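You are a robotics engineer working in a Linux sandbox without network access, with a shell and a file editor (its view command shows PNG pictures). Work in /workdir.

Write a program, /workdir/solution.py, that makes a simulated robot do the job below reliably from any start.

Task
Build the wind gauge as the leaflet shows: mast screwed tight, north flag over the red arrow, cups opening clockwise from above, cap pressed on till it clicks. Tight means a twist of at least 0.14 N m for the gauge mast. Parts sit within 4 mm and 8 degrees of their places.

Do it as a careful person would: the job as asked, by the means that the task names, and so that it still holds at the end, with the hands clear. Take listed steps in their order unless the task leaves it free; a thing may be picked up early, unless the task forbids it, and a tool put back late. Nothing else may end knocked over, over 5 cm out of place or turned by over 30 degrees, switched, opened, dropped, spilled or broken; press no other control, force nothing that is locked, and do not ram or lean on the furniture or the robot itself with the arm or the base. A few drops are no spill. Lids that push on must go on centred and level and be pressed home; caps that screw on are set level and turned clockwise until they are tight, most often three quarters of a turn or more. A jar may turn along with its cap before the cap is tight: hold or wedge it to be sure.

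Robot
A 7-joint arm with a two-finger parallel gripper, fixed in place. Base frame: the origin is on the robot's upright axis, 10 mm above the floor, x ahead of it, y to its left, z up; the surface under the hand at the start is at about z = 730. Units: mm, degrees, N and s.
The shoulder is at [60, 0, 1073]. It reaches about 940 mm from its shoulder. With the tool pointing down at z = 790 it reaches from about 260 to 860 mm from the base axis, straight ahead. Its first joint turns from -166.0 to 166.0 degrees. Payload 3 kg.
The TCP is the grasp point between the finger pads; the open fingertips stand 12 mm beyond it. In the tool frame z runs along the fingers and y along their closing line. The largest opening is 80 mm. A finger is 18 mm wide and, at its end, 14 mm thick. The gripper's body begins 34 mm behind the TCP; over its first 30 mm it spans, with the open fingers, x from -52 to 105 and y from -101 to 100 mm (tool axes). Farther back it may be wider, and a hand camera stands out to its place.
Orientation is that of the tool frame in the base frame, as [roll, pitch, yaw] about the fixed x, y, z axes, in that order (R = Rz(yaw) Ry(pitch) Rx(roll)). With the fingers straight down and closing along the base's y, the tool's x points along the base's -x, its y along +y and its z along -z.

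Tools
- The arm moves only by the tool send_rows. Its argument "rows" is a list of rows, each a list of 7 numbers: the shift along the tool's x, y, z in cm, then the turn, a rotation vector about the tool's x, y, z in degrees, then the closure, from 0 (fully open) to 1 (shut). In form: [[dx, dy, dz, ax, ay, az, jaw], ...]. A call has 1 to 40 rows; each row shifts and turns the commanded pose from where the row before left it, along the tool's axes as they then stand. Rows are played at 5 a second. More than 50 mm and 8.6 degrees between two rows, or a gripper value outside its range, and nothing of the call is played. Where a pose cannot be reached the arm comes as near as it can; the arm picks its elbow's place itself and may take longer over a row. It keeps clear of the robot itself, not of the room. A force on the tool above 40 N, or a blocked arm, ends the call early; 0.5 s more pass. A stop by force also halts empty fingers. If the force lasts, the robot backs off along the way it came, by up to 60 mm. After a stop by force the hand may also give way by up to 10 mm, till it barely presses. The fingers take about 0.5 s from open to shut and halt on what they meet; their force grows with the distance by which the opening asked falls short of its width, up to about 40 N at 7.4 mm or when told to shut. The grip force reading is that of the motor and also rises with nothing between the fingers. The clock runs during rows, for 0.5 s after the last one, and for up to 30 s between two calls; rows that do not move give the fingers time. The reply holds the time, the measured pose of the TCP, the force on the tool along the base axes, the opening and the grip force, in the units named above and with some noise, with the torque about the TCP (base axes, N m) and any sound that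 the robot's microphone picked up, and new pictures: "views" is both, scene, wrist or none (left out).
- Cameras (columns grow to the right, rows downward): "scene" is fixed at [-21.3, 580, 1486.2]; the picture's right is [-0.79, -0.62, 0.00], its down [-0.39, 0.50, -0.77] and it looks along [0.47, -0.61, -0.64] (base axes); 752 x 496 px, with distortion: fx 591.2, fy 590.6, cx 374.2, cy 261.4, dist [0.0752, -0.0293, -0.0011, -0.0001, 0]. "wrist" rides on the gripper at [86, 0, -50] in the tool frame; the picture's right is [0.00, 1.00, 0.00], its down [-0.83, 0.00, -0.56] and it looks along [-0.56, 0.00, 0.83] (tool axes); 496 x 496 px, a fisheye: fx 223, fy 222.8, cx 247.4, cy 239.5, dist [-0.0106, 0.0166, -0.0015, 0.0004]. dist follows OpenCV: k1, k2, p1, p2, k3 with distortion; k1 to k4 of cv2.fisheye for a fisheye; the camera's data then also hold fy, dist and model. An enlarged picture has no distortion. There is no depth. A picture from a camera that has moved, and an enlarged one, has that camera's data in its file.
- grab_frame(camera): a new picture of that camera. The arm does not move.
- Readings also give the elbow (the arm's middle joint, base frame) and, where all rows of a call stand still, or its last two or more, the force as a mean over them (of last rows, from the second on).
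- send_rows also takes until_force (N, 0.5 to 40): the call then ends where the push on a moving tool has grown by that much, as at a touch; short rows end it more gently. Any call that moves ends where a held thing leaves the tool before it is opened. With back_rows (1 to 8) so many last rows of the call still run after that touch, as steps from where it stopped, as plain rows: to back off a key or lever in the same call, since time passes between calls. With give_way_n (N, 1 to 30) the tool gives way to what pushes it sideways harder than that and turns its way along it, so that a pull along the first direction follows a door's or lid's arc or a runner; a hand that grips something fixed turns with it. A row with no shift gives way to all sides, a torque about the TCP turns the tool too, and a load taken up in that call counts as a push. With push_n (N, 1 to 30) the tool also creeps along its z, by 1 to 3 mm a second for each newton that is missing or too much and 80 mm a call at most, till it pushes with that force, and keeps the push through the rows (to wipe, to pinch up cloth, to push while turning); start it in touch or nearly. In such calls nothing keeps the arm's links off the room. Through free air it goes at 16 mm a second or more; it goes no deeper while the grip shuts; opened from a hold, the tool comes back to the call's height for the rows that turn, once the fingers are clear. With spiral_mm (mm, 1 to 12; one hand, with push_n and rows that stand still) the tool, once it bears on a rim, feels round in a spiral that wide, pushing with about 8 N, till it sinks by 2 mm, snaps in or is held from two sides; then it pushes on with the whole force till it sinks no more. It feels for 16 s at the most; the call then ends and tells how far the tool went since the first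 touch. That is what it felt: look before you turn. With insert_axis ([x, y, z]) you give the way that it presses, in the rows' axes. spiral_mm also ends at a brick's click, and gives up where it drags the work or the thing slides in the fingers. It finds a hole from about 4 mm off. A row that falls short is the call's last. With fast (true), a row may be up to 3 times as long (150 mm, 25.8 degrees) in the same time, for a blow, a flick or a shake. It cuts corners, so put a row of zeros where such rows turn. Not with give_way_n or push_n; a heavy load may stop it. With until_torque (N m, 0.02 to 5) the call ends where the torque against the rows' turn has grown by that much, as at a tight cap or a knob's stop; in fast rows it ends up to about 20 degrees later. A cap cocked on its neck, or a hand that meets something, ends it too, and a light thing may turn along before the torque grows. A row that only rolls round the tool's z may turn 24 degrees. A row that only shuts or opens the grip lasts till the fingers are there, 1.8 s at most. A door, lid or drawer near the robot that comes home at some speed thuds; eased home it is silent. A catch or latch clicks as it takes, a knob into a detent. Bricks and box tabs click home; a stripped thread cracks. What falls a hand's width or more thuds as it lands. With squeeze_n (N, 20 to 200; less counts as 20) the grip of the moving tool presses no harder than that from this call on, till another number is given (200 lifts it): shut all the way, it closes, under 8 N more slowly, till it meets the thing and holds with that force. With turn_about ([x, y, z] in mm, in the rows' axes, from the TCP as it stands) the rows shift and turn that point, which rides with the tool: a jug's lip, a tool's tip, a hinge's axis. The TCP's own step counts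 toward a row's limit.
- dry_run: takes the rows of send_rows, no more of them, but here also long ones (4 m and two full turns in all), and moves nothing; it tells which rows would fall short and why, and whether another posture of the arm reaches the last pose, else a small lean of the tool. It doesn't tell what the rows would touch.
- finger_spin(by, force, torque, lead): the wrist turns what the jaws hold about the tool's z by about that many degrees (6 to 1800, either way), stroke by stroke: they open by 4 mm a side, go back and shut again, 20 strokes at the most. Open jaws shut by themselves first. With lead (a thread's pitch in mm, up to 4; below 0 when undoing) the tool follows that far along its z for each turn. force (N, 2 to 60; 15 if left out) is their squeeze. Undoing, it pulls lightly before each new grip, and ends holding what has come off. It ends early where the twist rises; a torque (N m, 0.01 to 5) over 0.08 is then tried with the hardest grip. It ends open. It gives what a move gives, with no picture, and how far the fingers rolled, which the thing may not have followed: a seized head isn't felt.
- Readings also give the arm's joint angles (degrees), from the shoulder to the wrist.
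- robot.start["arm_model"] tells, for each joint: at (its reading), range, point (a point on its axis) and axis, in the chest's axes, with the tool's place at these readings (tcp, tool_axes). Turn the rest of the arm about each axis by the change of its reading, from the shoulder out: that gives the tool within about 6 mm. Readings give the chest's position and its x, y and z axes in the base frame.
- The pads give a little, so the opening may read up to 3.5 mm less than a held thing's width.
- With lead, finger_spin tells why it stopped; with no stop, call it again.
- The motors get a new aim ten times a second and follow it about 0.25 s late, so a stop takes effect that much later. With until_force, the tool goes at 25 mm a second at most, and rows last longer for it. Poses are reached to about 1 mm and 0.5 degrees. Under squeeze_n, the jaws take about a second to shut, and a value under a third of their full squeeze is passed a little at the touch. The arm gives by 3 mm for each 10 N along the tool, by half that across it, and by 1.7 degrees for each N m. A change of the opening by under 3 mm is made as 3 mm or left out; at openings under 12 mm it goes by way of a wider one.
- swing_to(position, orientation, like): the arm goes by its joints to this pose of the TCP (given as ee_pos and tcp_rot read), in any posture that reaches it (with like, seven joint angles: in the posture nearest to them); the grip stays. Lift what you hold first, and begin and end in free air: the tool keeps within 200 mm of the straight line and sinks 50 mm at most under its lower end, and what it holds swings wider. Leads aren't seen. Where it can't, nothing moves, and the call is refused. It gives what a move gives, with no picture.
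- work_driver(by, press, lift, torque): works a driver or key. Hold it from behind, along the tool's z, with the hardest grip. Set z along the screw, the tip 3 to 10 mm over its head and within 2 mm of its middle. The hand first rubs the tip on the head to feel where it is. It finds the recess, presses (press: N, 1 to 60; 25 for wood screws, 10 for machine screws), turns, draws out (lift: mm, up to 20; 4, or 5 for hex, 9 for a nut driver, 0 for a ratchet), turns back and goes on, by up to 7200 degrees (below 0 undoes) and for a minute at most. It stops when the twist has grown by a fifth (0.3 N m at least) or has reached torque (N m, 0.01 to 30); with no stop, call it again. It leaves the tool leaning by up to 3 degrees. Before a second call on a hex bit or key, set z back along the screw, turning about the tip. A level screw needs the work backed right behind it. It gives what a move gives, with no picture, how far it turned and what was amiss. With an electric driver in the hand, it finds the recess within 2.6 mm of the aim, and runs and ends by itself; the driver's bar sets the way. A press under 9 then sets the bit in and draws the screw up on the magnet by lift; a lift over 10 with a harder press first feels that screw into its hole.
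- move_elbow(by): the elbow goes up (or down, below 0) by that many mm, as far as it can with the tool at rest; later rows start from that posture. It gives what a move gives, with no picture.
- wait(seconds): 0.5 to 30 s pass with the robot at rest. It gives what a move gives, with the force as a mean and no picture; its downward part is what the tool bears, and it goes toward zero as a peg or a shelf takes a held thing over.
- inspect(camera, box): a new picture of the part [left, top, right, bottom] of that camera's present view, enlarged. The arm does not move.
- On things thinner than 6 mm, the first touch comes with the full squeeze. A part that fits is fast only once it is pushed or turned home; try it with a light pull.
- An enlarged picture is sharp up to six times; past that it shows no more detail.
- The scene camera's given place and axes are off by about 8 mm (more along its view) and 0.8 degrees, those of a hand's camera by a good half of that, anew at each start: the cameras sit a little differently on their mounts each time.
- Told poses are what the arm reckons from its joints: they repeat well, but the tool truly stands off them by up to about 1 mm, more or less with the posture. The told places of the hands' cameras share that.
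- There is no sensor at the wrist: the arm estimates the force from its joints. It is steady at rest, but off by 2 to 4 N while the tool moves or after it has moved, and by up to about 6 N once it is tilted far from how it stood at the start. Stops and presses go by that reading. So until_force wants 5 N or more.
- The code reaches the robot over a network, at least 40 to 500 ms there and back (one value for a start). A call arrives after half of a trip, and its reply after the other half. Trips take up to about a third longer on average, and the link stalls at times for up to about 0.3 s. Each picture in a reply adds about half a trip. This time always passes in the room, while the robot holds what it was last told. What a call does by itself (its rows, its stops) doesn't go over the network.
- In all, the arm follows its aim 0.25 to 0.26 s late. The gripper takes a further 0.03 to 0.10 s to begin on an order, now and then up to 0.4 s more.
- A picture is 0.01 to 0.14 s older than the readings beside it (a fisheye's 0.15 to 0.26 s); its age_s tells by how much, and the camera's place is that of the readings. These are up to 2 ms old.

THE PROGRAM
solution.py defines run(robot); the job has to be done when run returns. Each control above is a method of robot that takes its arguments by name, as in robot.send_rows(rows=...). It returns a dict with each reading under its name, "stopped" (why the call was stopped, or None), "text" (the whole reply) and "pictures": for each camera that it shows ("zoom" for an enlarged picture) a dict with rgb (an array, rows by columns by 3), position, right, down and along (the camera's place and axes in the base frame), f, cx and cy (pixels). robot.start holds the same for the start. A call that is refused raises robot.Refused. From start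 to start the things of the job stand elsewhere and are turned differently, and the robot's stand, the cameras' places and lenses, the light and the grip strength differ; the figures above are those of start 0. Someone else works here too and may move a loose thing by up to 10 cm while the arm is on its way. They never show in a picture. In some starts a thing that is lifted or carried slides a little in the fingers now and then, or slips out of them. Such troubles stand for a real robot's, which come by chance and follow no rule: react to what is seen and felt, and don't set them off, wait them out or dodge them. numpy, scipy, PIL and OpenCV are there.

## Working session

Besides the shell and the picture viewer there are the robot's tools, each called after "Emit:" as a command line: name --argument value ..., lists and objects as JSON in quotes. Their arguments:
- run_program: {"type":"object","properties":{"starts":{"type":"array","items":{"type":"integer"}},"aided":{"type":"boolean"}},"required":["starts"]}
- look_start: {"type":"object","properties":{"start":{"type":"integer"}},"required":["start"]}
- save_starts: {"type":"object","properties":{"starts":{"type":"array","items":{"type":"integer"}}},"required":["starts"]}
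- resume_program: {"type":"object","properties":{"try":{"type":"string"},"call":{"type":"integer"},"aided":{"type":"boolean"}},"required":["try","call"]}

Start 0 reads:
t: 0.0
ee_pos: [507.2, -31.8, 989.0]
tcp_rot: [180.0, 0.0, -179.9]
force: [0.0, 0.0, 0.0]
torque: [0.0, 0.0, 0.0]
opening: 80.1
gripper_force: 0.0
joint angles: [2.2, -10.5, -6.2, 143.7, -1.6, 46.8, -2.9]
elbow: [83.1, -7.8, 1398.7]
chest position: [-0.0, 0.0, 1072.9]
chest axes: [[1.0, -0.0001, 0.0], [0.0001, 1.0, 0.0], [0.0, 0.0, 1.0]]
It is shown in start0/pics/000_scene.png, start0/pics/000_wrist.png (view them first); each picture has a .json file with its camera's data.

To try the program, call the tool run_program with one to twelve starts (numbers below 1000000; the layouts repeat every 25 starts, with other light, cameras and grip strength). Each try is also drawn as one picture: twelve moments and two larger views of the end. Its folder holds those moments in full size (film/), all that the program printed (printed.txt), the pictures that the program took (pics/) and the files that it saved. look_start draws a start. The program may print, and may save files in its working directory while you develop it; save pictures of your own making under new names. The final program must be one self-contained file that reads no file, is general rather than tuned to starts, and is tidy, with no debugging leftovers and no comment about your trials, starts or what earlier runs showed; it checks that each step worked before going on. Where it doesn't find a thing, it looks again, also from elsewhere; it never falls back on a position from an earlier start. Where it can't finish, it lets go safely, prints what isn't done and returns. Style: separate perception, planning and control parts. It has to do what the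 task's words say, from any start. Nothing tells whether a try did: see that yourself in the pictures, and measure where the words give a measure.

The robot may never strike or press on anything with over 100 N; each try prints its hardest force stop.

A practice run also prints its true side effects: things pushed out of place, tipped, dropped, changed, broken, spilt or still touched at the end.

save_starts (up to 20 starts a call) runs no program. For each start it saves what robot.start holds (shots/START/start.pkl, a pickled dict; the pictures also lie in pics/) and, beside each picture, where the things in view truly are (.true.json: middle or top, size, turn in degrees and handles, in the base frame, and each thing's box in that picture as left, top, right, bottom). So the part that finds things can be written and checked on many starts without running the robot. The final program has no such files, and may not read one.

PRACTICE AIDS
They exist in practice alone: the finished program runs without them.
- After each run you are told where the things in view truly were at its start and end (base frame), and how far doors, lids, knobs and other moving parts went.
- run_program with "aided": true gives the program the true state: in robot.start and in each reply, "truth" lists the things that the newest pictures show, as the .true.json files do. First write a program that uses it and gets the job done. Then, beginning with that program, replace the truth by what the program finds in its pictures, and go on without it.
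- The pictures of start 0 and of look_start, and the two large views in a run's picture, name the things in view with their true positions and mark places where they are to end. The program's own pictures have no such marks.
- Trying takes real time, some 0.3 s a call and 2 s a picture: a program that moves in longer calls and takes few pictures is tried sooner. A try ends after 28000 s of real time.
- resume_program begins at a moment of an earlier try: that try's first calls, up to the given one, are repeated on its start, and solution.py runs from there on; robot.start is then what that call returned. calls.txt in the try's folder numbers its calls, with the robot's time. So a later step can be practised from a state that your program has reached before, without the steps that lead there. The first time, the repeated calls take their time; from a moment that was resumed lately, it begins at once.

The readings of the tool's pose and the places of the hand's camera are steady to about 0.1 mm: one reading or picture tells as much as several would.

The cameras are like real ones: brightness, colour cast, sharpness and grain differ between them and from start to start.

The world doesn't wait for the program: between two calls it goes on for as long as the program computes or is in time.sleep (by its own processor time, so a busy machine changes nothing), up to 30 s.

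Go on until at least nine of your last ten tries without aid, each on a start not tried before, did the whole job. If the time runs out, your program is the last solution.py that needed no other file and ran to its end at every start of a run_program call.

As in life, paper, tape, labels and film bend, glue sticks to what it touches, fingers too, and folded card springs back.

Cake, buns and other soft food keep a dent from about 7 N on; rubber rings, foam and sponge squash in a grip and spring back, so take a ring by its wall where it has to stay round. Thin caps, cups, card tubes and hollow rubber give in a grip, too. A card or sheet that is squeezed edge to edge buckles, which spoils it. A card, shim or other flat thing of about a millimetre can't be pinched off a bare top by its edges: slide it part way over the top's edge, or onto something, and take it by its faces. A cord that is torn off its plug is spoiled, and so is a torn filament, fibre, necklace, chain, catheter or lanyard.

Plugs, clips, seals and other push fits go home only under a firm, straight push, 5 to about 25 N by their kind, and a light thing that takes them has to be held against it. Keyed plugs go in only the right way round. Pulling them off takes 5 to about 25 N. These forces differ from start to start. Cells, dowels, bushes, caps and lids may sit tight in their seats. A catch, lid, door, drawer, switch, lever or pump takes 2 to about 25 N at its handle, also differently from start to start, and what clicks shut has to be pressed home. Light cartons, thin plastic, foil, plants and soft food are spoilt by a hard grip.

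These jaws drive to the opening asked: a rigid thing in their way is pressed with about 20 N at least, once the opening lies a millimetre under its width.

```bash
cd /workdir; ls -laR . | head -50; cat start0/pics/*.json; nproc; python3 -c "import cv2, scipy, numpy; print(cv2.__version__, scipy.__version__, numpy.__version__)"
```

```text
.:
total 16
drwxr-xr-x  4 agent agent 4096 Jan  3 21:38 .
drwxr-xr-x 22 root  root  4096 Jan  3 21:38 ..
drwxr-xr-x  2 agent agent 4096 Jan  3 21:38 pics
drwxr-xr-x  3 agent agent 4096 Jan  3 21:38 start0

./pics:
total 8
drwxr-xr-x 2 agent agent 4096 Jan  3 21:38 .
drwxr-xr-x 4 agent agent 4096 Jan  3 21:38 ..

./start0:
total 12
drwxr-xr-x 3 agent agent 4096 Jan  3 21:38 .
drwxr-xr-x 4 agent agent 4096 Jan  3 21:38 ..
drwxr-xr-x 2 agent agent 4096 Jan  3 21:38 pics

./start0/pics:
total 944
drwxr-xr-x 2 agent agent   4096 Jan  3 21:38 .
drwxr-xr-x 3 agent agent   4096 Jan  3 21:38 ..
-rw-r--r-- 1 agent agent    276 Jan  1  1970 000_scene.json
-rw-r--r-- 1 agent agent 573936 Jan  1  1970 000_scene.png
-rw-r--r-- 1 agent agent    267 Jan  1  1970 000_wrist.json
-rw-r--r-- 1 agent agent 369387 Jan  1  1970 000_wrist.png
{"position": [-21.3, 580.0, 1486.2], "right": [-0.7867, -0.6173, 0.0], "down": [-0.3944, 0.5027, -0.7692], "along": [0.4748, -0.6052, -0.639], "f": 591.2, "cx": 374.2, "cy": 261.4, "fy": 590.6, "dist": [0.0752, -0.0293, -0.0011, -0.0001, 0], "model": "radial", "age_s": 0.039}{"position": [420.5, -32.4, 1039.3], "right": [0.0, 1.0, 0.0022], "down": [0.8268, -0.0013, 0.5625], "along": [0.5625, 0.0018, -0.8268], "f": 223.0, "cx": 247.4, "cy": 239.5, "fy": 222.8, "dist": [-0.0106, 0.0166, -0.0015, 0.0004], "model": "fisheye", "age_s": 0.204}2
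4.12.0 1.16.1 2.3.5
```

View /workdir/start0/pics/000_scene.png

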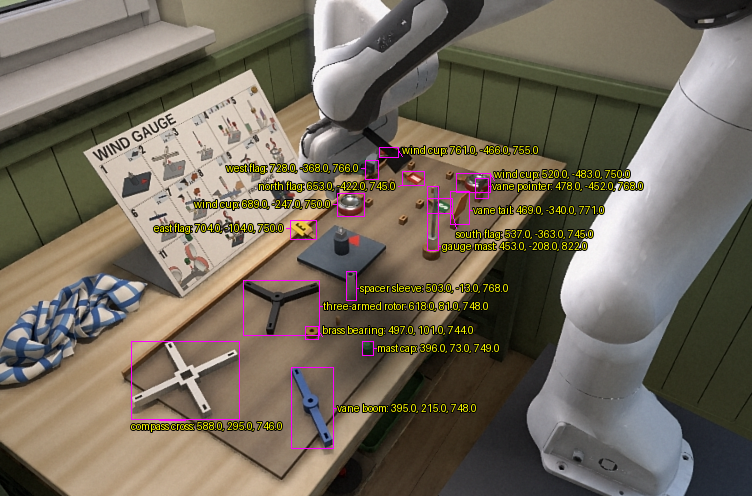

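View /workdir/start0/pics/000_wrist.png

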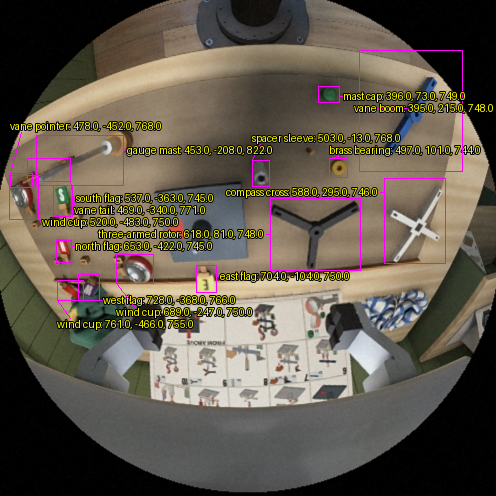

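Emit:
save_starts --starts '[0,1,2,3,4,5,6,7,8,9,10,11]'

```text
shots/0: start.pkl, pics/000_scene.true.json, pics/000_wrist.true.json
shots/1: start.pkl, pics/000_scene.true.json, pics/000_wrist.true.json
shots/2: start.pkl, pics/000_scene.true.json, pics/000_wrist.true.json
shots/3: start.pkl, pics/000_scene.true.json, pics/000_wrist.true.json
shots/4: start.pkl, pics/000_scene.true.json, pics/000_wrist.true.json
shots/5: start.pkl, pics/000_scene.true.json, pics/000_wrist.true.json
shots/6: start.pkl, pics/000_scene.true.json, pics/000_wrist.true.json
shots/7: start.pkl, pics/000_scene.true.json, pics/000_wrist.true.json
shots/8: start.pkl, pics/000_scene.true.json, pics/000_wrist.true.json
shots/9: start.pkl, pics/000_scene.true.json, pics/000_wrist.true.json
shots/10: start.pkl, pics/000_scene.true.json, pics/000_wrist.true.json
shots/11: start.pkl, pics/000_scene.true.json, pics/000_wrist.true.json
```

```bash
cd /workdir; ls -R shots | head -30; cat shots/0/pics/*scene.true.json; echo; python3 -c "
import pickle
d=pickle.load(open('shots/0/start.pkl','rb'))
for k,v in d.items():
    if k=='pictures':
        for c,p in v.items(): print(c,{kk:(vv if kk!='rgb' else vv.shape) for kk,vv in p.items()})
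    else: print(k,v)
"; free -g; pip list 2>/dev/null
```

```text
shots:
0
1
10
11
2
3
4
5
6
7
8
9

shots/0:
pics
start.pkl

shots/0/pics:
000_scene.json
000_scene.png
000_scene.true.json
000_wrist.json
000_wrist.png
000_wrist.true.json

shots/1:
pics
start.pkl

{"time_s": 0.0, "things": [{"name": "compass cross", "centre": [588.0, 295.0, 746.0], "size": [168.0, 168.0, 14.0], "yaw": -108.0, "tilt": 0, "foot_top_z": [739.0, 753.0], "box": [131, 341, 239, 419]}, {"name": "north flag", "centre": [653.0, -422.0, 745.0], "size": [32.0, 12.0, 53.0], "yaw": -90.0, "tilt": 100, "foot_top_z": [734.0, 755.0], "box": [402, 171, 424, 185]}, {"name": "east flag", "centre": [704.0, -104.0, 750.0], "size": [32.0, 12.0, 53.0], "yaw": -85.0, "tilt": 69, "foot_top_z": [735.0, 765.0], "box": [290, 220, 316, 239]}, {"name": "south flag", "centre": [537.0, -363.0, 745.0], "size": [32.0, 12.0, 53.0], "yaw": -87.0, "tilt": 100, "foot_top_z": [734.0, 755.0], "box": [427, 198, 452, 213]}, {"name": "west flag", "centre": [728.0, -368.0, 766.0], "size": [32.0, 12.0, 53.0], "yaw": -110.0, "tilt": 9, "foot_top_z": [739.0, 793.0], "box": [365, 160, 378, 179]}, {"name": "brass bearing", "centre": [497.0, 101.0, 744.0], "size": [22.0, 22.0, 10.0], "yaw": -166.0, "tilt": 0, "foot_top_z": [739.0, 749.0], "box": [305, 326, 318, 339]}, {"name": "vane boom", "centre": [395.0, 215.0, 748.0], "size": [148.0, 24.0, 18.0], "yaw": -27.0, "tilt": 0, "foot_top_z": [739.0, 757.0], "box": [291, 367, 333, 448]}, {"name": "spacer sleeve", "centre": [503.0, -13.0, 768.0], "size": [16.0, 16.0, 58.0], "yaw": -120.0, "tilt": 0, "foot_top_z": [739.0, 797.0], "box": [346, 271, 356, 300]}, {"name": "three-armed rotor", "centre": [618.0, 81.0, 748.0], "size": [143.0, 124.0, 18.0], "yaw": -85.0, "tilt": 0, "foot_top_z": [739.0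, 757.0], "box": [243, 280, 319, 335]}, {"name": "vane tail", "centre": [469.0, -340.0, 771.0], "size": [67.0, 12.0, 63.0], "yaw": -85.0, "tilt": 4, "foot_top_z": [738.0, 805.0], "box": [450, 191, 469, 224]}, {"name": "vane pointer", "centre": [478.0, -452.0, 768.0], "size": [50.0, 12.0, 55.0], "yaw": -85.0, "tilt": 0, "foot_top_z": [740.0, 795.0], "box": [475, 178, 488, 198]}, {"name": "wind cup", "centre": [689.0, -247.0, 750.0], "size": [58.0, 22.0, 80.0], "yaw": -176.0, "tilt": 90, "foot_top_z": [739.0, 761.0], "box": [337, 193, 364, 216]}, {"name": "wind cup", "centre": [520.0, -483.0, 750.0], "size": [58.0, 22.0, 80.0], "yaw": -73.0, "tilt": 90, "foot_top_z": [739.0, 761.0], "box": [456, 173, 490, 192]}, {"name": "wind cup", "centre": [761.0, -466.0, 755.0], "size": [58.0, 22.0, 80.0], "yaw": -81.0, "tilt": 108, "foot_top_z": [721.0, 788.0], "box": [379, 147, 398, 157]}, {"name": "gauge mast", "centre": [453.0, -208.0, 822.0], "size": [20.0, 20.0, 164.0], "yaw": -85.0, "tilt": 0, "foot_top_z": [739.0, 904.0], "box": [427, 186, 438, 250]}, {"name": "mast cap", "centre": [396.0, 73.0, 749.0], "size": [18.0, 18.0, 20.0], "yaw": -127.0, "tilt": 0, "foot_top_z": [739.0, 759.0], "box": [362, 341, 373, 355]}]}
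stopped None
text t: 0.0
ee_pos: [507.2, -31.8, 989.0]
tcp_rot: [180.0, 0.0, -179.9]
force: [0.0, 0.0, 0.0]
torque: [0.0, 0.0, 0.0]
opening: 80.1
gripper_force: 0.0
joint angles: [2.2, -10.5, -6.2, 143.7, -1.6, 46.8, -2.9]
elbow: [83.1, -7.8, 1398.7]
chest position: [-0.0, 0.0, 1072.9]
chest axes: [[1.0, -0.0001, 0.0], [0.0001, 1.0, 0.0], [0.0, 0.0, 1.0]]
t 0.0
ee_pos [507.2, -31.8, 989.0]
tcp_rot [180.0, 0.0, -179.9]
force [0.0, 0.0, 0.0]
torque [0.0, 0.0, 0.0]
opening 80.1
gripper_force 0.0
joint angles [2.2, -10.5, -6.2, 143.7, -1.6, 46.8, -2.9]
elbow [83.1, -7.8, 1398.7]
chest position [-0.0, 0.0, 1072.9]
chest axes [[1.0, -0.0001, 0.0], [0.0001, 1.0, 0.0], [0.0, 0.0, 1.0]]
scene {'position': array([ -21.3,  580. , 1486.2]), 'right': array([-0.7867, -0.6173,  0.    ]), 'down': array([-0.3944,  0.5027, -0.7692]), 'along': array([ 0.4748, -0.6052, -0.639 ]), 'f': 591.2, 'cx': 374.2, 'cy': 261.4, 'fy': 590.6, 'dist': array([ 0.0752, -0.0293, -0.0011, -0.0001,  0.    ]), 'model': 'radial', 'age_s': 0.039, 'rgb': (496, 752, 3)}
wrist {'position': array([ 420.5,  -32.4, 1039.3]), 'right': array([0.    , 1.    , 0.0022]), 'down': array([ 0.8268, -0.0013,  0.5625]), 'along': array([ 0.5625,  0.0018, -0.8268]), 'f': 223.0, 'cx': 247.4, 'cy': 239.5, 'fy': 222.8, 'dist': array([-0.0106,  0.0166, -0.0015,  0.0004]), 'model': 'fisheye', 'age_s': 0.204, 'rgb': (496, 496, 3)}
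arm_model {'at': [2.2, -10.51, -6.24, 143.66, -1.59, 46.82, -2.92], 'range': [[-164.0, 164.0], [-99.0, 99.0], [-164.0, 164.0], [6.0, 174.0], [-164.0, 164.0], [-33.0, 179.0], [-209.0, 119.0]], 'point': [[60.0, 0.0, 0.0], [60.0, 0.0, 0.0], [2.4, -2.2, 310.7], [83.3, -8.1, 325.7], [419.2, -27.2, 123.0], [419.2, -27.2, 123.0], [507.0, -31.6, 15.9]], 'axis': [[0.0, 0.0, 1.0], [-0.0384, 0.9993, 0.0], [-0.1823, -0.007, 0.9832], [0.0687, 0.9974, 0.0198], [0.7281, -0.0365, -0.6844], [0.0498, 0.9988, -0.0004], [-0.0003, -0.0003, -1.0]], 'slides': [False, False, False, False, False, False, False], 'tcp': [507.0, -31.6, -84.1], 'tool_axes': [[-1.0, -0.0012, 0.0003], [-0.0012, 1.0, -0.0003], [-0.0003, -0.0003, -1.0]]}
               total        used        free      shared  buff/cache   available
Mem:               3           0           3           0           0           3
Swap:              0           0           0
```

```bash
cd /workdir; python3 -c "
import json
for s in range(12):
    print('---',s)
    seen={}
    for c in ['scene','wrist']:
        for t in json.load(open(f'shots/{s}/pics/000_{c}.true.json'))['things']:
            seen[(t['name'],tuple(t['centre']))]=t
    for k in sorted(seen):
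        t=seen[k]
        print('%-20s'%t['name'],t['centre'],t['size'],t['yaw'],t['tilt'],t['foot_top_z'],{a:b for a,b in t.items() if a not in ('name','centre','size','yaw','tilt','foot_top_z','box')})
"
python3 -c "
from PIL import Image
W=Image.new('RGB',(752*2,496*3))
for i in range(6):
    W.paste(Image.open(f'/workdir/shots/{i+1}/pics/000_scene.png'),((i%2)*752,(i//2)*496))
W.save('/workdir/pics/m1.png')
"
```

```text
--- 0
brass bearing        [497.0, 101.0, 744.0] [22.0, 22.0, 10.0] -166.0 0 [739.0, 749.0] {}
compass cross        [588.0, 295.0, 746.0] [168.0, 168.0, 14.0] -108.0 0 [739.0, 753.0] {}
east flag            [704.0, -104.0, 750.0] [32.0, 12.0, 53.0] -85.0 69 [735.0, 765.0] {}
gauge mast           [453.0, -208.0, 822.0] [20.0, 20.0, 164.0] -85.0 0 [739.0, 904.0] {}
mast cap             [396.0, 73.0, 749.0] [18.0, 18.0, 20.0] -127.0 0 [739.0, 759.0] {}
north flag           [653.0, -422.0, 745.0] [32.0, 12.0, 53.0] -90.0 100 [734.0, 755.0] {}
south flag           [537.0, -363.0, 745.0] [32.0, 12.0, 53.0] -87.0 100 [734.0, 755.0] {}
spacer sleeve        [503.0, -13.0, 768.0] [16.0, 16.0, 58.0] -120.0 0 [739.0, 797.0] {}
three-armed rotor    [618.0, 81.0, 748.0] [143.0, 124.0, 18.0] -85.0 0 [739.0, 757.0] {}
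vane boom            [395.0, 215.0, 748.0] [148.0, 24.0, 18.0] -27.0 0 [739.0, 757.0] {}
vane pointer         [478.0, -452.0, 768.0] [50.0, 12.0, 55.0] -85.0 0 [740.0, 795.0] {}
vane tail            [469.0, -340.0, 771.0] [67.0, 12.0, 63.0] -85.0 4 [738.0, 805.0] {}
west flag            [728.0, -368.0, 766.0] [32.0, 12.0, 53.0] -110.0 9 [739.0, 793.0] {}
wind cup             [520.0, -483.0, 750.0] [58.0, 22.0, 80.0] -73.0 90 [739.0, 761.0] {}
wind cup             [689.0, -247.0, 750.0] [58.0, 22.0, 80.0] -176.0 90 [739.0, 761.0] {}
wind cup             [761.0, -466.0, 755.0] [58.0, 22.0, 80.0] -81.0 108 [721.0, 788.0] {}
--- 1
brass bearing        [339.0, 375.0, 760.0] [22.0, 22.0, 10.0] -106.0 0 [755.0, 765.0] {}
compass cross        [212.0, 746.0, 762.0] [168.0, 168.0, 14.0] -106.0 0 [755.0, 769.0] {}
east flag            [418.0, 373.0, 761.0] [32.0, 12.0, 53.0] -155.0 100 [750.0, 771.0] {}
gauge mast           [437.0, 272.0, 837.0] [20.0, 20.0, 164.0] -48.0 0 [755.0, 920.0] {}
mast cap             [399.0, 259.0, 765.0] [18.0, 18.0, 20.0] -119.0 0 [755.0, 775.0] {}
north flag           [677.0, 130.0, 761.0] [32.0, 12.0, 53.0] 19.0 100 [750.0, 771.0] {}
south flag           [584.0, 35.0, 761.0] [32.0, 12.0, 53.0] -127.0 100 [750.0, 771.0] {}
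spacer sleeve        [313.0, 425.0, 784.0] [16.0, 16.0, 58.0] 19.0 0 [755.0, 813.0] {}
three-armed rotor    [393.0, 602.0, 764.0] [143.0, 124.0, 18.0] -48.0 0 [755.0, 773.0] {}
vane boom            [167.0, 580.0, 764.0] [148.0, 24.0, 18.0] -48.0 0 [755.0, 773.0] {}
vane pointer         [605.0, 93.0, 784.0] [50.0, 12.0, 55.0] -48.0 0 [756.0, 811.0] {}
vane tail            [530.0, 177.0, 787.0] [67.0, 12.0, 63.0] -48.0 4 [753.0, 820.0] {}
west flag            [625.0, 170.0, 761.0] [32.0, 12.0, 53.0] -71.0 100 [750.0, 771.0] {}
wind cup             [652.0, 382.0, 766.0] [58.0, 22.0, 80.0] 48.0 90 [755.0, 777.0] {}
wind cup             [702.0, 208.0, 766.0] [58.0, 22.0, 80.0] -67.0 90 [755.0, 777.0] {}
wind cup             [808.0, 205.0, 766.0] [58.0, 22.0, 80.0] -4.0 90 [755.0, 777.0] {}
--- 2
brass bearing        [299.0, 437.0, 750.0] [22.0, 22.0, 10.0] -147.0 0 [745.0, 755.0] {}
compass cross        [152.0, 759.0, 752.0] [168.0, 168.0, 14.0] -22.0 0 [745.0, 759.0] {}
east flag            [569.0, 422.0, 750.0] [32.0, 12.0, 53.0] -128.0 100 [740.0, 761.0] {}
gauge mast           [458.0, 338.0, 827.0] [20.0, 20.0, 164.0] -39.0 0 [745.0, 909.0] {}
mast cap             [395.0, 356.0, 755.0] [18.0, 18.0, 20.0] 175.0 0 [745.0, 765.0] {}
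north flag           [868.0, 338.0, 755.0] [32.0, 12.0, 53.0] 140.0 70 [740.0, 770.0] {}
south flag           [780.0, 285.0, 750.0] [32.0, 12.0, 53.0] 145.0 100 [740.0, 761.0] {}
spacer sleeve        [504.0, 619.0, 774.0] [16.0, 16.0, 58.0] -150.0 0 [745.0, 803.0] {}
three-armed rotor    [362.0, 656.0, 754.0] [143.0, 124.0, 18.0] -39.0 0 [745.0, 763.0] {}
vane boom            [142.0, 599.0, 754.0] [148.0, 24.0, 18.0] -39.0 0 [745.0, 763.0] {}
vane pointer         [652.0, 188.0, 773.0] [50.0, 12.0, 55.0] -39.0 0 [746.0, 801.0] {}
vane tail            [565.0, 258.0, 777.0] [67.0, 12.0, 63.0] -39.0 4 [743.0, 810.0] {}
west flag            [645.0, 278.0, 750.0] [32.0, 12.0, 53.0] -178.0 100 [740.0, 761.0] {}
wind cup             [476.0, 275.0, 756.0] [58.0, 22.0, 80.0] 54.0 90 [745.0, 767.0] {}
wind cup             [698.0, 411.0, 756.0] [58.0, 22.0, 80.0] 163.0 90 [745.0, 767.0] {}
wind cup             [801.0, 173.0, 747.0] [58.0, 22.0, 80.0] 139.0 90 [736.0, 758.0] {}
--- 3
brass bearing        [295.0, 469.0, 750.0] [22.0, 22.0, 10.0] -23.0 0 [745.0, 755.0] {}
compass cross        [274.0, 810.0, 752.0] [168.0, 168.0, 14.0] -104.0 0 [745.0, 759.0] {}
east flag            [711.0, 543.0, 741.0] [32.0, 12.0, 53.0] -56.0 100 [731.0, 752.0] {}
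gauge mast           [472.0, 343.0, 827.0] [20.0, 20.0, 164.0] -48.0 0 [745.0, 909.0] {}
mast cap             [247.0, 541.0, 755.0] [18.0, 18.0, 20.0] -25.0 0 [745.0, 765.0] {}
north flag           [679.0, 209.0, 750.0] [32.0, 12.0, 53.0] -82.0 100 [740.0, 761.0] {}
south flag           [709.0, 329.0, 750.0] [32.0, 12.0, 53.0] 135.0 100 [740.0, 761.0] {}
spacer sleeve        [464.0, 422.0, 774.0] [16.0, 16.0, 58.0] 35.0 0 [745.0, 803.0] {}
three-armed rotor    [430.0, 673.0, 754.0] [143.0, 124.0, 18.0] -48.0 0 [745.0, 763.0] {}
vane boom            [175.0, 636.0, 754.0] [148.0, 24.0, 18.0] -57.0 0 [745.0, 763.0] {}
vane pointer         [639.0, 163.0, 773.0] [50.0, 12.0, 55.0] -48.0 0 [746.0, 801.0] {}
vane tail            [564.0, 247.0, 777.0] [67.0, 12.0, 63.0] -48.0 4 [743.0, 810.0] {}
west flag            [609.0, 207.0, 750.0] [32.0, 12.0, 53.0] -131.0 100 [740.0, 761.0] {}
wind cup             [389.0, 440.0, 756.0] [58.0, 22.0, 80.0] 167.0 90 [745.0, 767.0] {}
wind cup             [581.0, 143.0, 756.0] [58.0, 22.0, 80.0] -27.0 90 [745.0, 767.0] {}
wind cup             [842.0, 271.0, 760.0] [58.0, 22.0, 80.0] 177.0 90 [749.0, 771.0] {}
--- 4
brass bearing        [457.0, 81.0, 748.0] [22.0, 22.0, 10.0] 4.0 0 [743.0, 753.0] {}
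compass cross        [642.0, 480.0, 750.0] [168.0, 168.0, 14.0] -146.0 7 [729.0, 772.0] {}
east flag            [720.0, 23.0, 749.0] [32.0, 12.0, 53.0] -7.0 100 [738.0, 759.0] {}
gauge mast           [473.0, -62.0, 826.0] [20.0, 20.0, 164.0] -90.0 0 [743.0, 908.0] {}
mast cap             [434.0, 35.0, 753.0] [18.0, 18.0, 20.0] 141.0 0 [743.0, 763.0] {}
north flag           [621.0, -353.0, 749.0] [32.0, 12.0, 53.0] -169.0 100 [738.0, 759.0] {}
south flag           [431.0, -253.0, 749.0] [32.0, 12.0, 53.0] 163.0 100 [738.0, 759.0] {}
spacer sleeve        [530.0, 20.0, 772.0] [16.0, 16.0, 58.0] 179.0 0 [743.0, 801.0] {}
three-armed rotor    [659.0, 213.0, 752.0] [143.0, 124.0, 18.0] -90.0 0 [743.0, 761.0] {}
vane boom            [477.0, 348.0, 752.0] [148.0, 24.0, 18.0] -90.0 0 [743.0, 761.0] {}
vane pointer         [479.0, -307.0, 772.0] [50.0, 12.0, 55.0] -90.0 0 [744.0, 799.0] {}
vane tail            [478.0, -195.0, 775.0] [67.0, 12.0, 63.0] -90.0 4 [742.0, 809.0] {}
west flag            [509.0, -220.0, 749.0] [32.0, 12.0, 53.0] 107.0 100 [738.0, 759.0] {}
wind cup             [504.0, -385.0, 754.0] [58.0, 22.0, 80.0] 149.0 90 [743.0, 765.0] {}
wind cup             [628.0, -155.0, 754.0] [58.0, 22.0, 80.0] -94.0 90 [743.0, 765.0] {}
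wind cup             [707.0, -214.0, 754.0] [58.0, 22.0, 80.0] -145.0 90 [743.0, 765.0] {}
--- 5
brass bearing        [242.0, 392.0, 747.0] [22.0, 22.0, 10.0] -45.0 0 [742.0, 752.0] {}
compass cross        [179.0, 659.0, 749.0] [168.0, 168.0, 14.0] 158.0 0 [742.0, 756.0] {}
east flag            [414.0, 286.0, 748.0] [32.0, 12.0, 53.0] 119.0 100 [737.0, 758.0] {}
gauge mast           [466.0, 210.0, 825.0] [20.0, 20.0, 164.0] -42.0 0 [742.0, 907.0] {}
mast cap             [341.0, 302.0, 752.0] [18.0, 18.0, 20.0] 22.0 0 [742.0, 762.0] {}
north flag           [778.0, 72.0, 748.0] [32.0, 12.0, 53.0] 87.0 100 [737.0, 758.0] {}
south flag           [671.0, 120.0, 748.0] [32.0, 12.0, 53.0] -23.0 100 [737.0, 758.0] {}
spacer sleeve        [362.0, 340.0, 771.0] [16.0, 16.0, 58.0] 154.0 0 [742.0, 800.0] {}
three-armed rotor    [385.0, 533.0, 751.0] [143.0, 124.0, 18.0] -42.0 0 [742.0, 760.0] {}
vane boom            [73.0, 526.0, 751.0] [148.0, 24.0, 18.0] -58.0 0 [742.0, 760.0] {}
vane pointer         [653.0, 51.0, 771.0] [50.0, 12.0, 55.0] -42.0 0 [743.0, 798.0] {}
vane tail            [569.0, 126.0, 774.0] [67.0, 12.0, 63.0] -42.0 4 [741.0, 808.0] {}
west flag            [767.0, 241.0, 748.0] [32.0, 12.0, 53.0] -7.0 100 [737.0, 758.0] {}
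wind cup             [671.0, 366.0, 762.0] [58.0, 22.0, 80.0] 58.0 93 [738.0, 785.0] {}
wind cup             [707.0, -16.0, 753.0] [58.0, 22.0, 80.0] 160.0 90 [742.0, 764.0] {}
wind cup             [842.0, 195.0, 756.0] [58.0, 22.0, 80.0] 12.0 93 [742.0, 769.0] {}
--- 6
brass bearing        [357.0, 361.0, 760.0] [22.0, 22.0, 10.0] -45.0 0 [755.0, 765.0] {}
compass cross        [209.0, 737.0, 762.0] [168.0, 168.0, 14.0] -170.0 0 [755.0, 769.0] {}
east flag            [633.0, 436.0, 760.0] [32.0, 12.0, 53.0] -9.0 100 [749.0, 770.0] {}
gauge mast           [473.0, 268.0, 837.0] [20.0, 20.0, 164.0] -45.0 0 [755.0, 919.0] {}
mast cap             [308.0, 406.0, 765.0] [18.0, 18.0, 20.0] 58.0 0 [755.0, 775.0] {}
north flag           [769.0, 94.0, 759.0] [32.0, 12.0, 53.0] 47.0 112 [743.0, 774.0] {}
south flag           [563.0, 126.0, 760.0] [32.0, 12.0, 53.0] -92.0 100 [749.0, 770.0] {}
spacer sleeve        [524.0, 639.0, 775.0] [16.0, 16.0, 58.0] 101.0 0 [746.0, 804.0] {}
three-armed rotor    [399.0, 588.0, 764.0] [143.0, 124.0, 18.0] -143.0 0 [755.0, 773.0] {}
vane boom            [185.0, 560.0, 764.0] [148.0, 24.0, 18.0] -45.0 0 [755.0, 773.0] {}
vane pointer         [651.0, 99.0, 783.0] [50.0, 12.0, 55.0] -45.0 0 [756.0, 811.0] {}
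vane tail            [572.0, 178.0, 786.0] [67.0, 12.0, 63.0] -45.0 4 [753.0, 820.0] {}
west flag            [625.0, 64.0, 760.0] [32.0, 12.0, 53.0] -3.0 100 [749.0, 770.0] {}
wind cup             [658.0, 336.0, 766.0] [58.0, 22.0, 80.0] 149.0 90 [755.0, 777.0] {}
wind cup             [717.0, 62.0, 766.0] [58.0, 22.0, 80.0] -8.0 90 [755.0, 777.0] {}
wind cup             [740.0, 214.0, 766.0] [58.0, 22.0, 80.0] -153.0 90 [755.0, 777.0] {}
--- 7
brass bearing        [379.0, 375.0, 761.0] [22.0, 22.0, 10.0] -13.0 0 [756.0, 766.0] {}
compass cross        [382.0, 661.0, 763.0] [168.0, 168.0, 14.0] -6.0 0 [756.0, 770.0] {}
east flag            [525.0, 268.0, 761.0] [32.0, 12.0, 53.0] 13.0 100 [751.0, 772.0] {}
gauge mast           [534.0, 211.0, 838.0] [20.0, 20.0, 164.0] -51.0 0 [756.0, 920.0] {}
mast cap             [452.0, 256.0, 766.0] [18.0, 18.0, 20.0] 52.0 0 [756.0, 776.0] {}
north flag           [947.0, 116.0, 782.0] [32.0, 12.0, 53.0] -35.0 9 [755.0, 809.0] {}
south flag           [583.0, 72.0, 761.0] [32.0, 12.0, 53.0] -46.0 107 [747.0, 774.0] {}
spacer sleeve        [625.0, 285.0, 785.0] [16.0, 16.0, 58.0] 74.0 0 [756.0, 814.0] {}
three-armed rotor    [506.0, 542.0, 765.0] [143.0, 124.0, 18.0] -51.0 0 [756.0, 774.0] {}
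vane boom            [226.0, 580.0, 765.0] [148.0, 24.0, 18.0] 120.0 0 [756.0, 774.0] {}
vane pointer         [692.0, 24.0, 784.0] [50.0, 12.0, 55.0] -51.0 0 [757.0, 812.0] {}
vane tail            [621.0, 111.0, 788.0] [67.0, 12.0, 63.0] -51.0 4 [754.0, 821.0] {}
west flag            [805.0, 241.0, 761.0] [32.0, 12.0, 53.0] -37.0 100 [751.0, 772.0] {}
wind cup             [666.0, -18.0, 767.0] [58.0, 22.0, 80.0] -78.0 90 [756.0, 778.0] {}
wind cup             [816.0, 337.0, 764.0] [58.0, 22.0, 80.0] -58.0 100 [745.0, 782.0] {}
wind cup             [898.0, 76.0, 767.0] [58.0, 22.0, 80.0] -75.0 90 [756.0, 778.0] {}
--- 8
brass bearing        [306.0, 347.0, 754.0] [22.0, 22.0, 10.0] 23.0 0 [749.0, 759.0] {}
compass cross        [166.0, 715.0, 756.0] [168.0, 168.0, 14.0] 154.0 0 [749.0, 763.0] {}
east flag            [544.0, 497.0, 776.0] [32.0, 12.0, 53.0] 88.0 0 [749.0, 802.0] {}
gauge mast           [402.0, 277.0, 832.0] [20.0, 20.0, 164.0] -45.0 0 [749.0, 914.0] {}
mast cap             [242.0, 442.0, 759.0] [18.0, 18.0, 20.0] 30.0 0 [749.0, 769.0] {}
north flag           [678.0, 234.0, 755.0] [32.0, 12.0, 53.0] -176.0 100 [744.0, 765.0] {}
south flag           [616.0, 280.0, 755.0] [32.0, 12.0, 53.0] 50.0 100 [744.0, 765.0] {}
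spacer sleeve        [514.0, 591.0, 769.0] [16.0, 16.0, 58.0] 119.0 0 [740.0, 798.0] {}
three-armed rotor    [340.0, 604.0, 758.0] [143.0, 124.0, 18.0] -45.0 0 [749.0, 767.0] {}
vane boom            [68.0, 621.0, 758.0] [148.0, 24.0, 18.0] 136.0 0 [749.0, 767.0] {}
vane pointer         [579.0, 107.0, 778.0] [50.0, 12.0, 55.0] -45.0 0 [750.0, 805.0] {}
vane tail            [499.0, 187.0, 781.0] [67.0, 12.0, 63.0] -45.0 4 [748.0, 815.0] {}
west flag            [704.0, 108.0, 753.0] [32.0, 12.0, 53.0] 46.0 115 [737.0, 770.0] {}
wind cup             [575.0, 325.0, 760.0] [58.0, 22.0, 80.0] -44.0 90 [749.0, 771.0] {}
wind cup             [722.0, 45.0, 751.0] [58.0, 22.0, 80.0] -99.0 90 [740.0, 762.0] {}
wind cup             [724.0, 177.0, 760.0] [58.0, 22.0, 80.0] -175.0 90 [749.0, 771.0] {}
--- 9
brass bearing        [440.0, -5.0, 760.0] [22.0, 22.0, 10.0] 6.0 0 [755.0, 765.0] {}
compass cross        [596.0, 379.0, 762.0] [168.0, 168.0, 14.0] -147.0 0 [755.0, 769.0] {}
east flag            [626.0, -156.0, 761.0] [32.0, 12.0, 53.0] 133.0 100 [750.0, 771.0] {}
gauge mast           [502.0, -162.0, 837.0] [20.0, 20.0, 164.0] -84.0 0 [755.0, 920.0] {}
mast cap             [465.0, -77.0, 765.0] [18.0, 18.0, 20.0] -80.0 0 [755.0, 775.0] {}
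north flag           [720.0, -279.0, 761.0] [32.0, 12.0, 53.0] 3.0 100 [750.0, 771.0] {}
south flag           [766.0, -313.0, 761.0] [32.0, 12.0, 53.0] -167.0 100 [750.0, 771.0] {}
spacer sleeve        [536.0, 91.0, 784.0] [16.0, 16.0, 58.0] 164.0 0 [755.0, 813.0] {}
three-armed rotor    [657.0, 153.0, 764.0] [143.0, 124.0, 18.0] -179.0 0 [755.0, 773.0] {}
vane boom            [413.0, 301.0, 764.0] [148.0, 24.0, 18.0] 59.0 0 [755.0, 773.0] {}
vane pointer         [533.0, -405.0, 784.0] [50.0, 12.0, 55.0] -84.0 0 [756.0, 811.0] {}
vane tail            [521.0, -294.0, 787.0] [67.0, 12.0, 63.0] -84.0 4 [753.0, 820.0] {}
west flag            [588.0, -482.0, 760.0] [32.0, 12.0, 53.0] 30.0 102 [749.0, 772.0] {}
wind cup             [477.0, -432.0, 766.0] [58.0, 22.0, 80.0] -104.0 90 [755.0, 777.0] {}
wind cup             [638.0, -509.0, 762.0] [58.0, 22.0, 80.0] 81.0 81 [738.0, 786.0] {}
wind cup             [645.0, -250.0, 766.0] [58.0, 22.0, 80.0] 63.0 90 [755.0, 777.0] {}
--- 10
brass bearing        [342.0, 178.0, 761.0] [22.0, 22.0, 10.0] -12.0 0 [756.0, 766.0] {}
compass cross        [184.0, 679.0, 763.0] [168.0, 168.0, 14.0] 167.0 0 [756.0, 770.0] {}
east flag            [469.0, 169.0, 761.0] [32.0, 12.0, 53.0] 156.0 100 [751.0, 771.0] {}
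gauge mast           [411.0, 171.0, 838.0] [20.0, 20.0, 164.0] -48.0 0 [756.0, 920.0] {}
mast cap             [301.0, 238.0, 766.0] [18.0, 18.0, 20.0] -76.0 0 [756.0, 776.0] {}
north flag           [694.0, -1.0, 761.0] [32.0, 12.0, 53.0] -139.0 96 [753.0, 770.0] {}
south flag           [643.0, 35.0, 761.0] [32.0, 12.0, 53.0] 144.0 100 [751.0, 771.0] {}
spacer sleeve        [312.0, 317.0, 785.0] [16.0, 16.0, 58.0] -142.0 0 [756.0, 814.0] {}
three-armed rotor    [369.0, 501.0, 765.0] [143.0, 124.0, 18.0] -48.0 0 [756.0, 774.0] {}
vane boom            [83.0, 496.0, 765.0] [148.0, 24.0, 18.0] -99.0 0 [756.0, 774.0] {}
vane pointer         [578.0, -9.0, 784.0] [50.0, 12.0, 55.0] -48.0 0 [757.0, 812.0] {}
vane tail            [503.0, 75.0, 787.0] [67.0, 12.0, 63.0] -48.0 4 [754.0, 821.0] {}
west flag            [567.0, 60.0, 761.0] [32.0, 12.0, 53.0] -162.0 100 [751.0, 771.0] {}
wind cup             [563.0, 121.0, 767.0] [58.0, 22.0, 80.0] 169.0 90 [756.0, 778.0] {}
wind cup             [591.0, -105.0, 766.0] [58.0, 22.0, 80.0] 20.0 102 [745.0, 787.0] {}
wind cup             [592.0, 225.0, 767.0] [58.0, 22.0, 80.0] -117.0 90 [756.0, 778.0] {}
--- 11
brass bearing        [333.0, 296.0, 758.0] [22.0, 22.0, 10.0] 60.0 0 [753.0, 763.0] {}
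compass cross        [189.0, 634.0, 760.0] [168.0, 168.0, 14.0] 140.0 0 [753.0, 767.0] {}
east flag            [537.0, 515.0, 771.0] [32.0, 12.0, 53.0] 136.0 0 [744.0, 797.0] {}
gauge mast           [448.0, 209.0, 835.0] [20.0, 20.0, 164.0] -44.0 0 [753.0, 918.0] {}
mast cap             [383.0, 275.0, 763.0] [18.0, 18.0, 20.0] 69.0 0 [753.0, 773.0] {}
north flag           [660.0, -17.0, 759.0] [32.0, 12.0, 53.0] 153.0 100 [748.0, 769.0] {}
south flag           [677.0, 72.0, 759.0] [32.0, 12.0, 53.0] 19.0 100 [748.0, 769.0] {}
spacer sleeve        [387.0, 349.0, 782.0] [16.0, 16.0, 58.0] 146.0 0 [753.0, 811.0] {}
three-armed rotor    [334.0, 484.0, 762.0] [143.0, 124.0, 18.0] 150.0 0 [753.0, 771.0] {}
vane boom            [112.0, 476.0, 762.0] [148.0, 24.0, 18.0] 132.0 0 [753.0, 771.0] {}
vane pointer         [627.0, 42.0, 782.0] [50.0, 12.0, 55.0] -44.0 0 [754.0, 809.0] {}
vane tail            [547.0, 120.0, 785.0] [67.0, 12.0, 63.0] -44.0 4 [751.0, 818.0] {}
west flag            [607.0, 111.0, 759.0] [32.0, 12.0, 53.0] 24.0 100 [748.0, 769.0] {}
wind cup             [512.0, 69.0, 764.0] [58.0, 22.0, 80.0] 9.0 90 [753.0, 775.0] {}
wind cup             [649.0, 302.0, 795.0] [58.0, 22.0, 80.0] -44.0 2 [754.0, 835.0] {}
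wind cup             [778.0, 100.0, 764.0] [58.0, 22.0, 80.0] -55.0 90 [753.0, 775.0] {}
```

View /workdir/pics/m1.png

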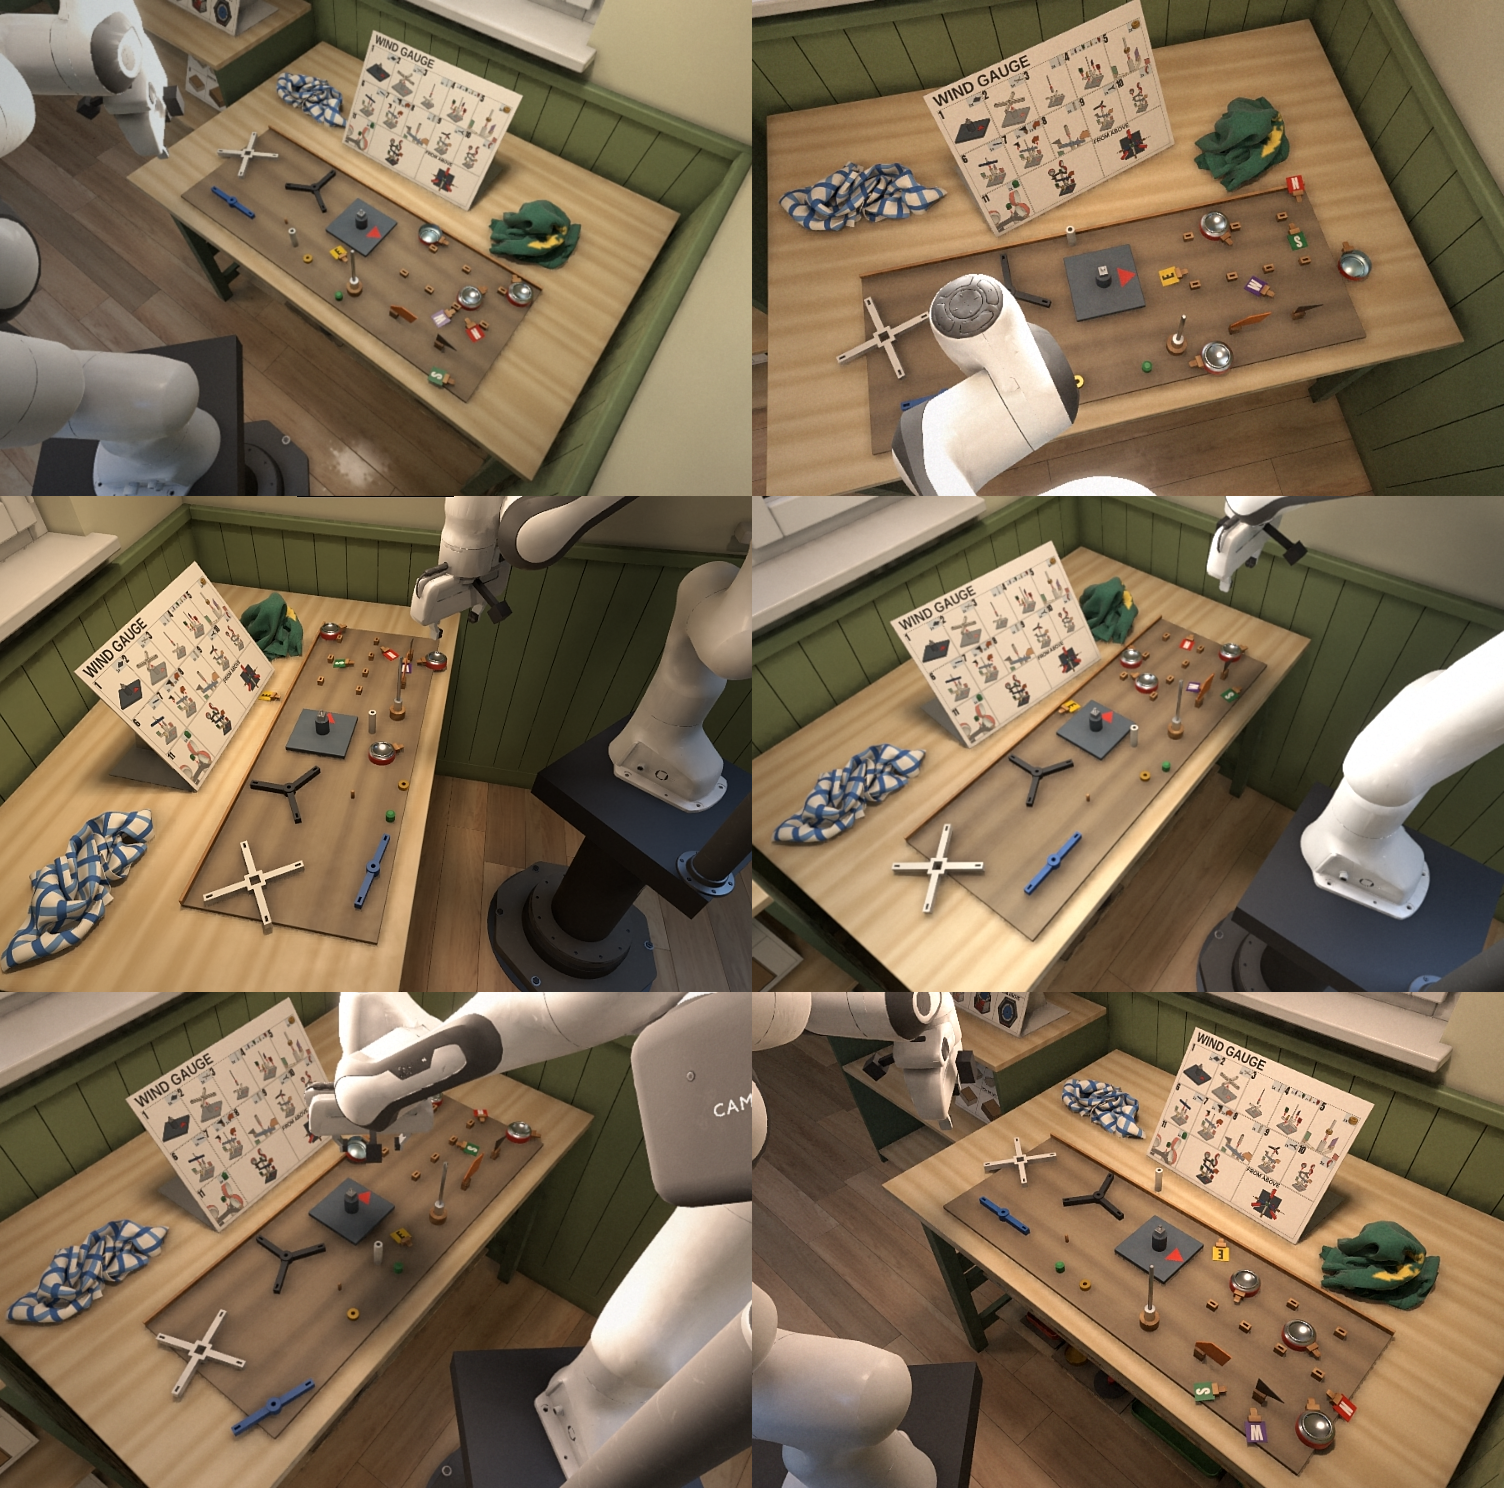

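Emit:
save_starts --starts '[12,13,14,15,16,17,18,19,20,21,22,23,24]'

```text
shots/12: start.pkl, pics/000_scene.true.json, pics/000_wrist.true.json
shots/13: start.pkl, pics/000_scene.true.json, pics/000_wrist.true.json
shots/14: start.pkl, pics/000_scene.true.json, pics/000_wrist.true.json
shots/15: start.pkl, pics/000_scene.true.json, pics/000_wrist.true.json
shots/16: start.pkl, pics/000_scene.true.json, pics/000_wrist.true.json
shots/17: start.pkl, pics/000_scene.true.json, pics/000_wrist.true.json
shots/18: start.pkl, pics/000_scene.true.json, pics/000_wrist.true.json
shots/19: start.pkl, pics/000_scene.true.json, pics/000_wrist.true.json
shots/20: start.pkl, pics/000_scene.true.json, pics/000_wrist.true.json
shots/21: start.pkl, pics/000_scene.true.json, pics/000_wrist.true.json
shots/22: start.pkl, pics/000_scene.true.json, pics/000_wrist.true.json
shots/23: start.pkl, pics/000_scene.true.json, pics/000_wrist.true.json
shots/24: start.pkl, pics/000_scene.true.json, pics/000_wrist.true.json
```

```bash
cd /workdir; python3 -c "
from PIL import Image
for k,r in enumerate([range(7,13),range(13,19),range(19,25)]):
    W=Image.new('RGB',(752*2,496*3))
    for i,s in enumerate(r):
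        W.paste(Image.open(f'/workdir/shots/{s}/pics/000_scene.png'),((i%2)*752,(i//2)*496))
    W.save(f'/workdir/pics/m{k+2}.png')
"
```

```text
(no output)
```

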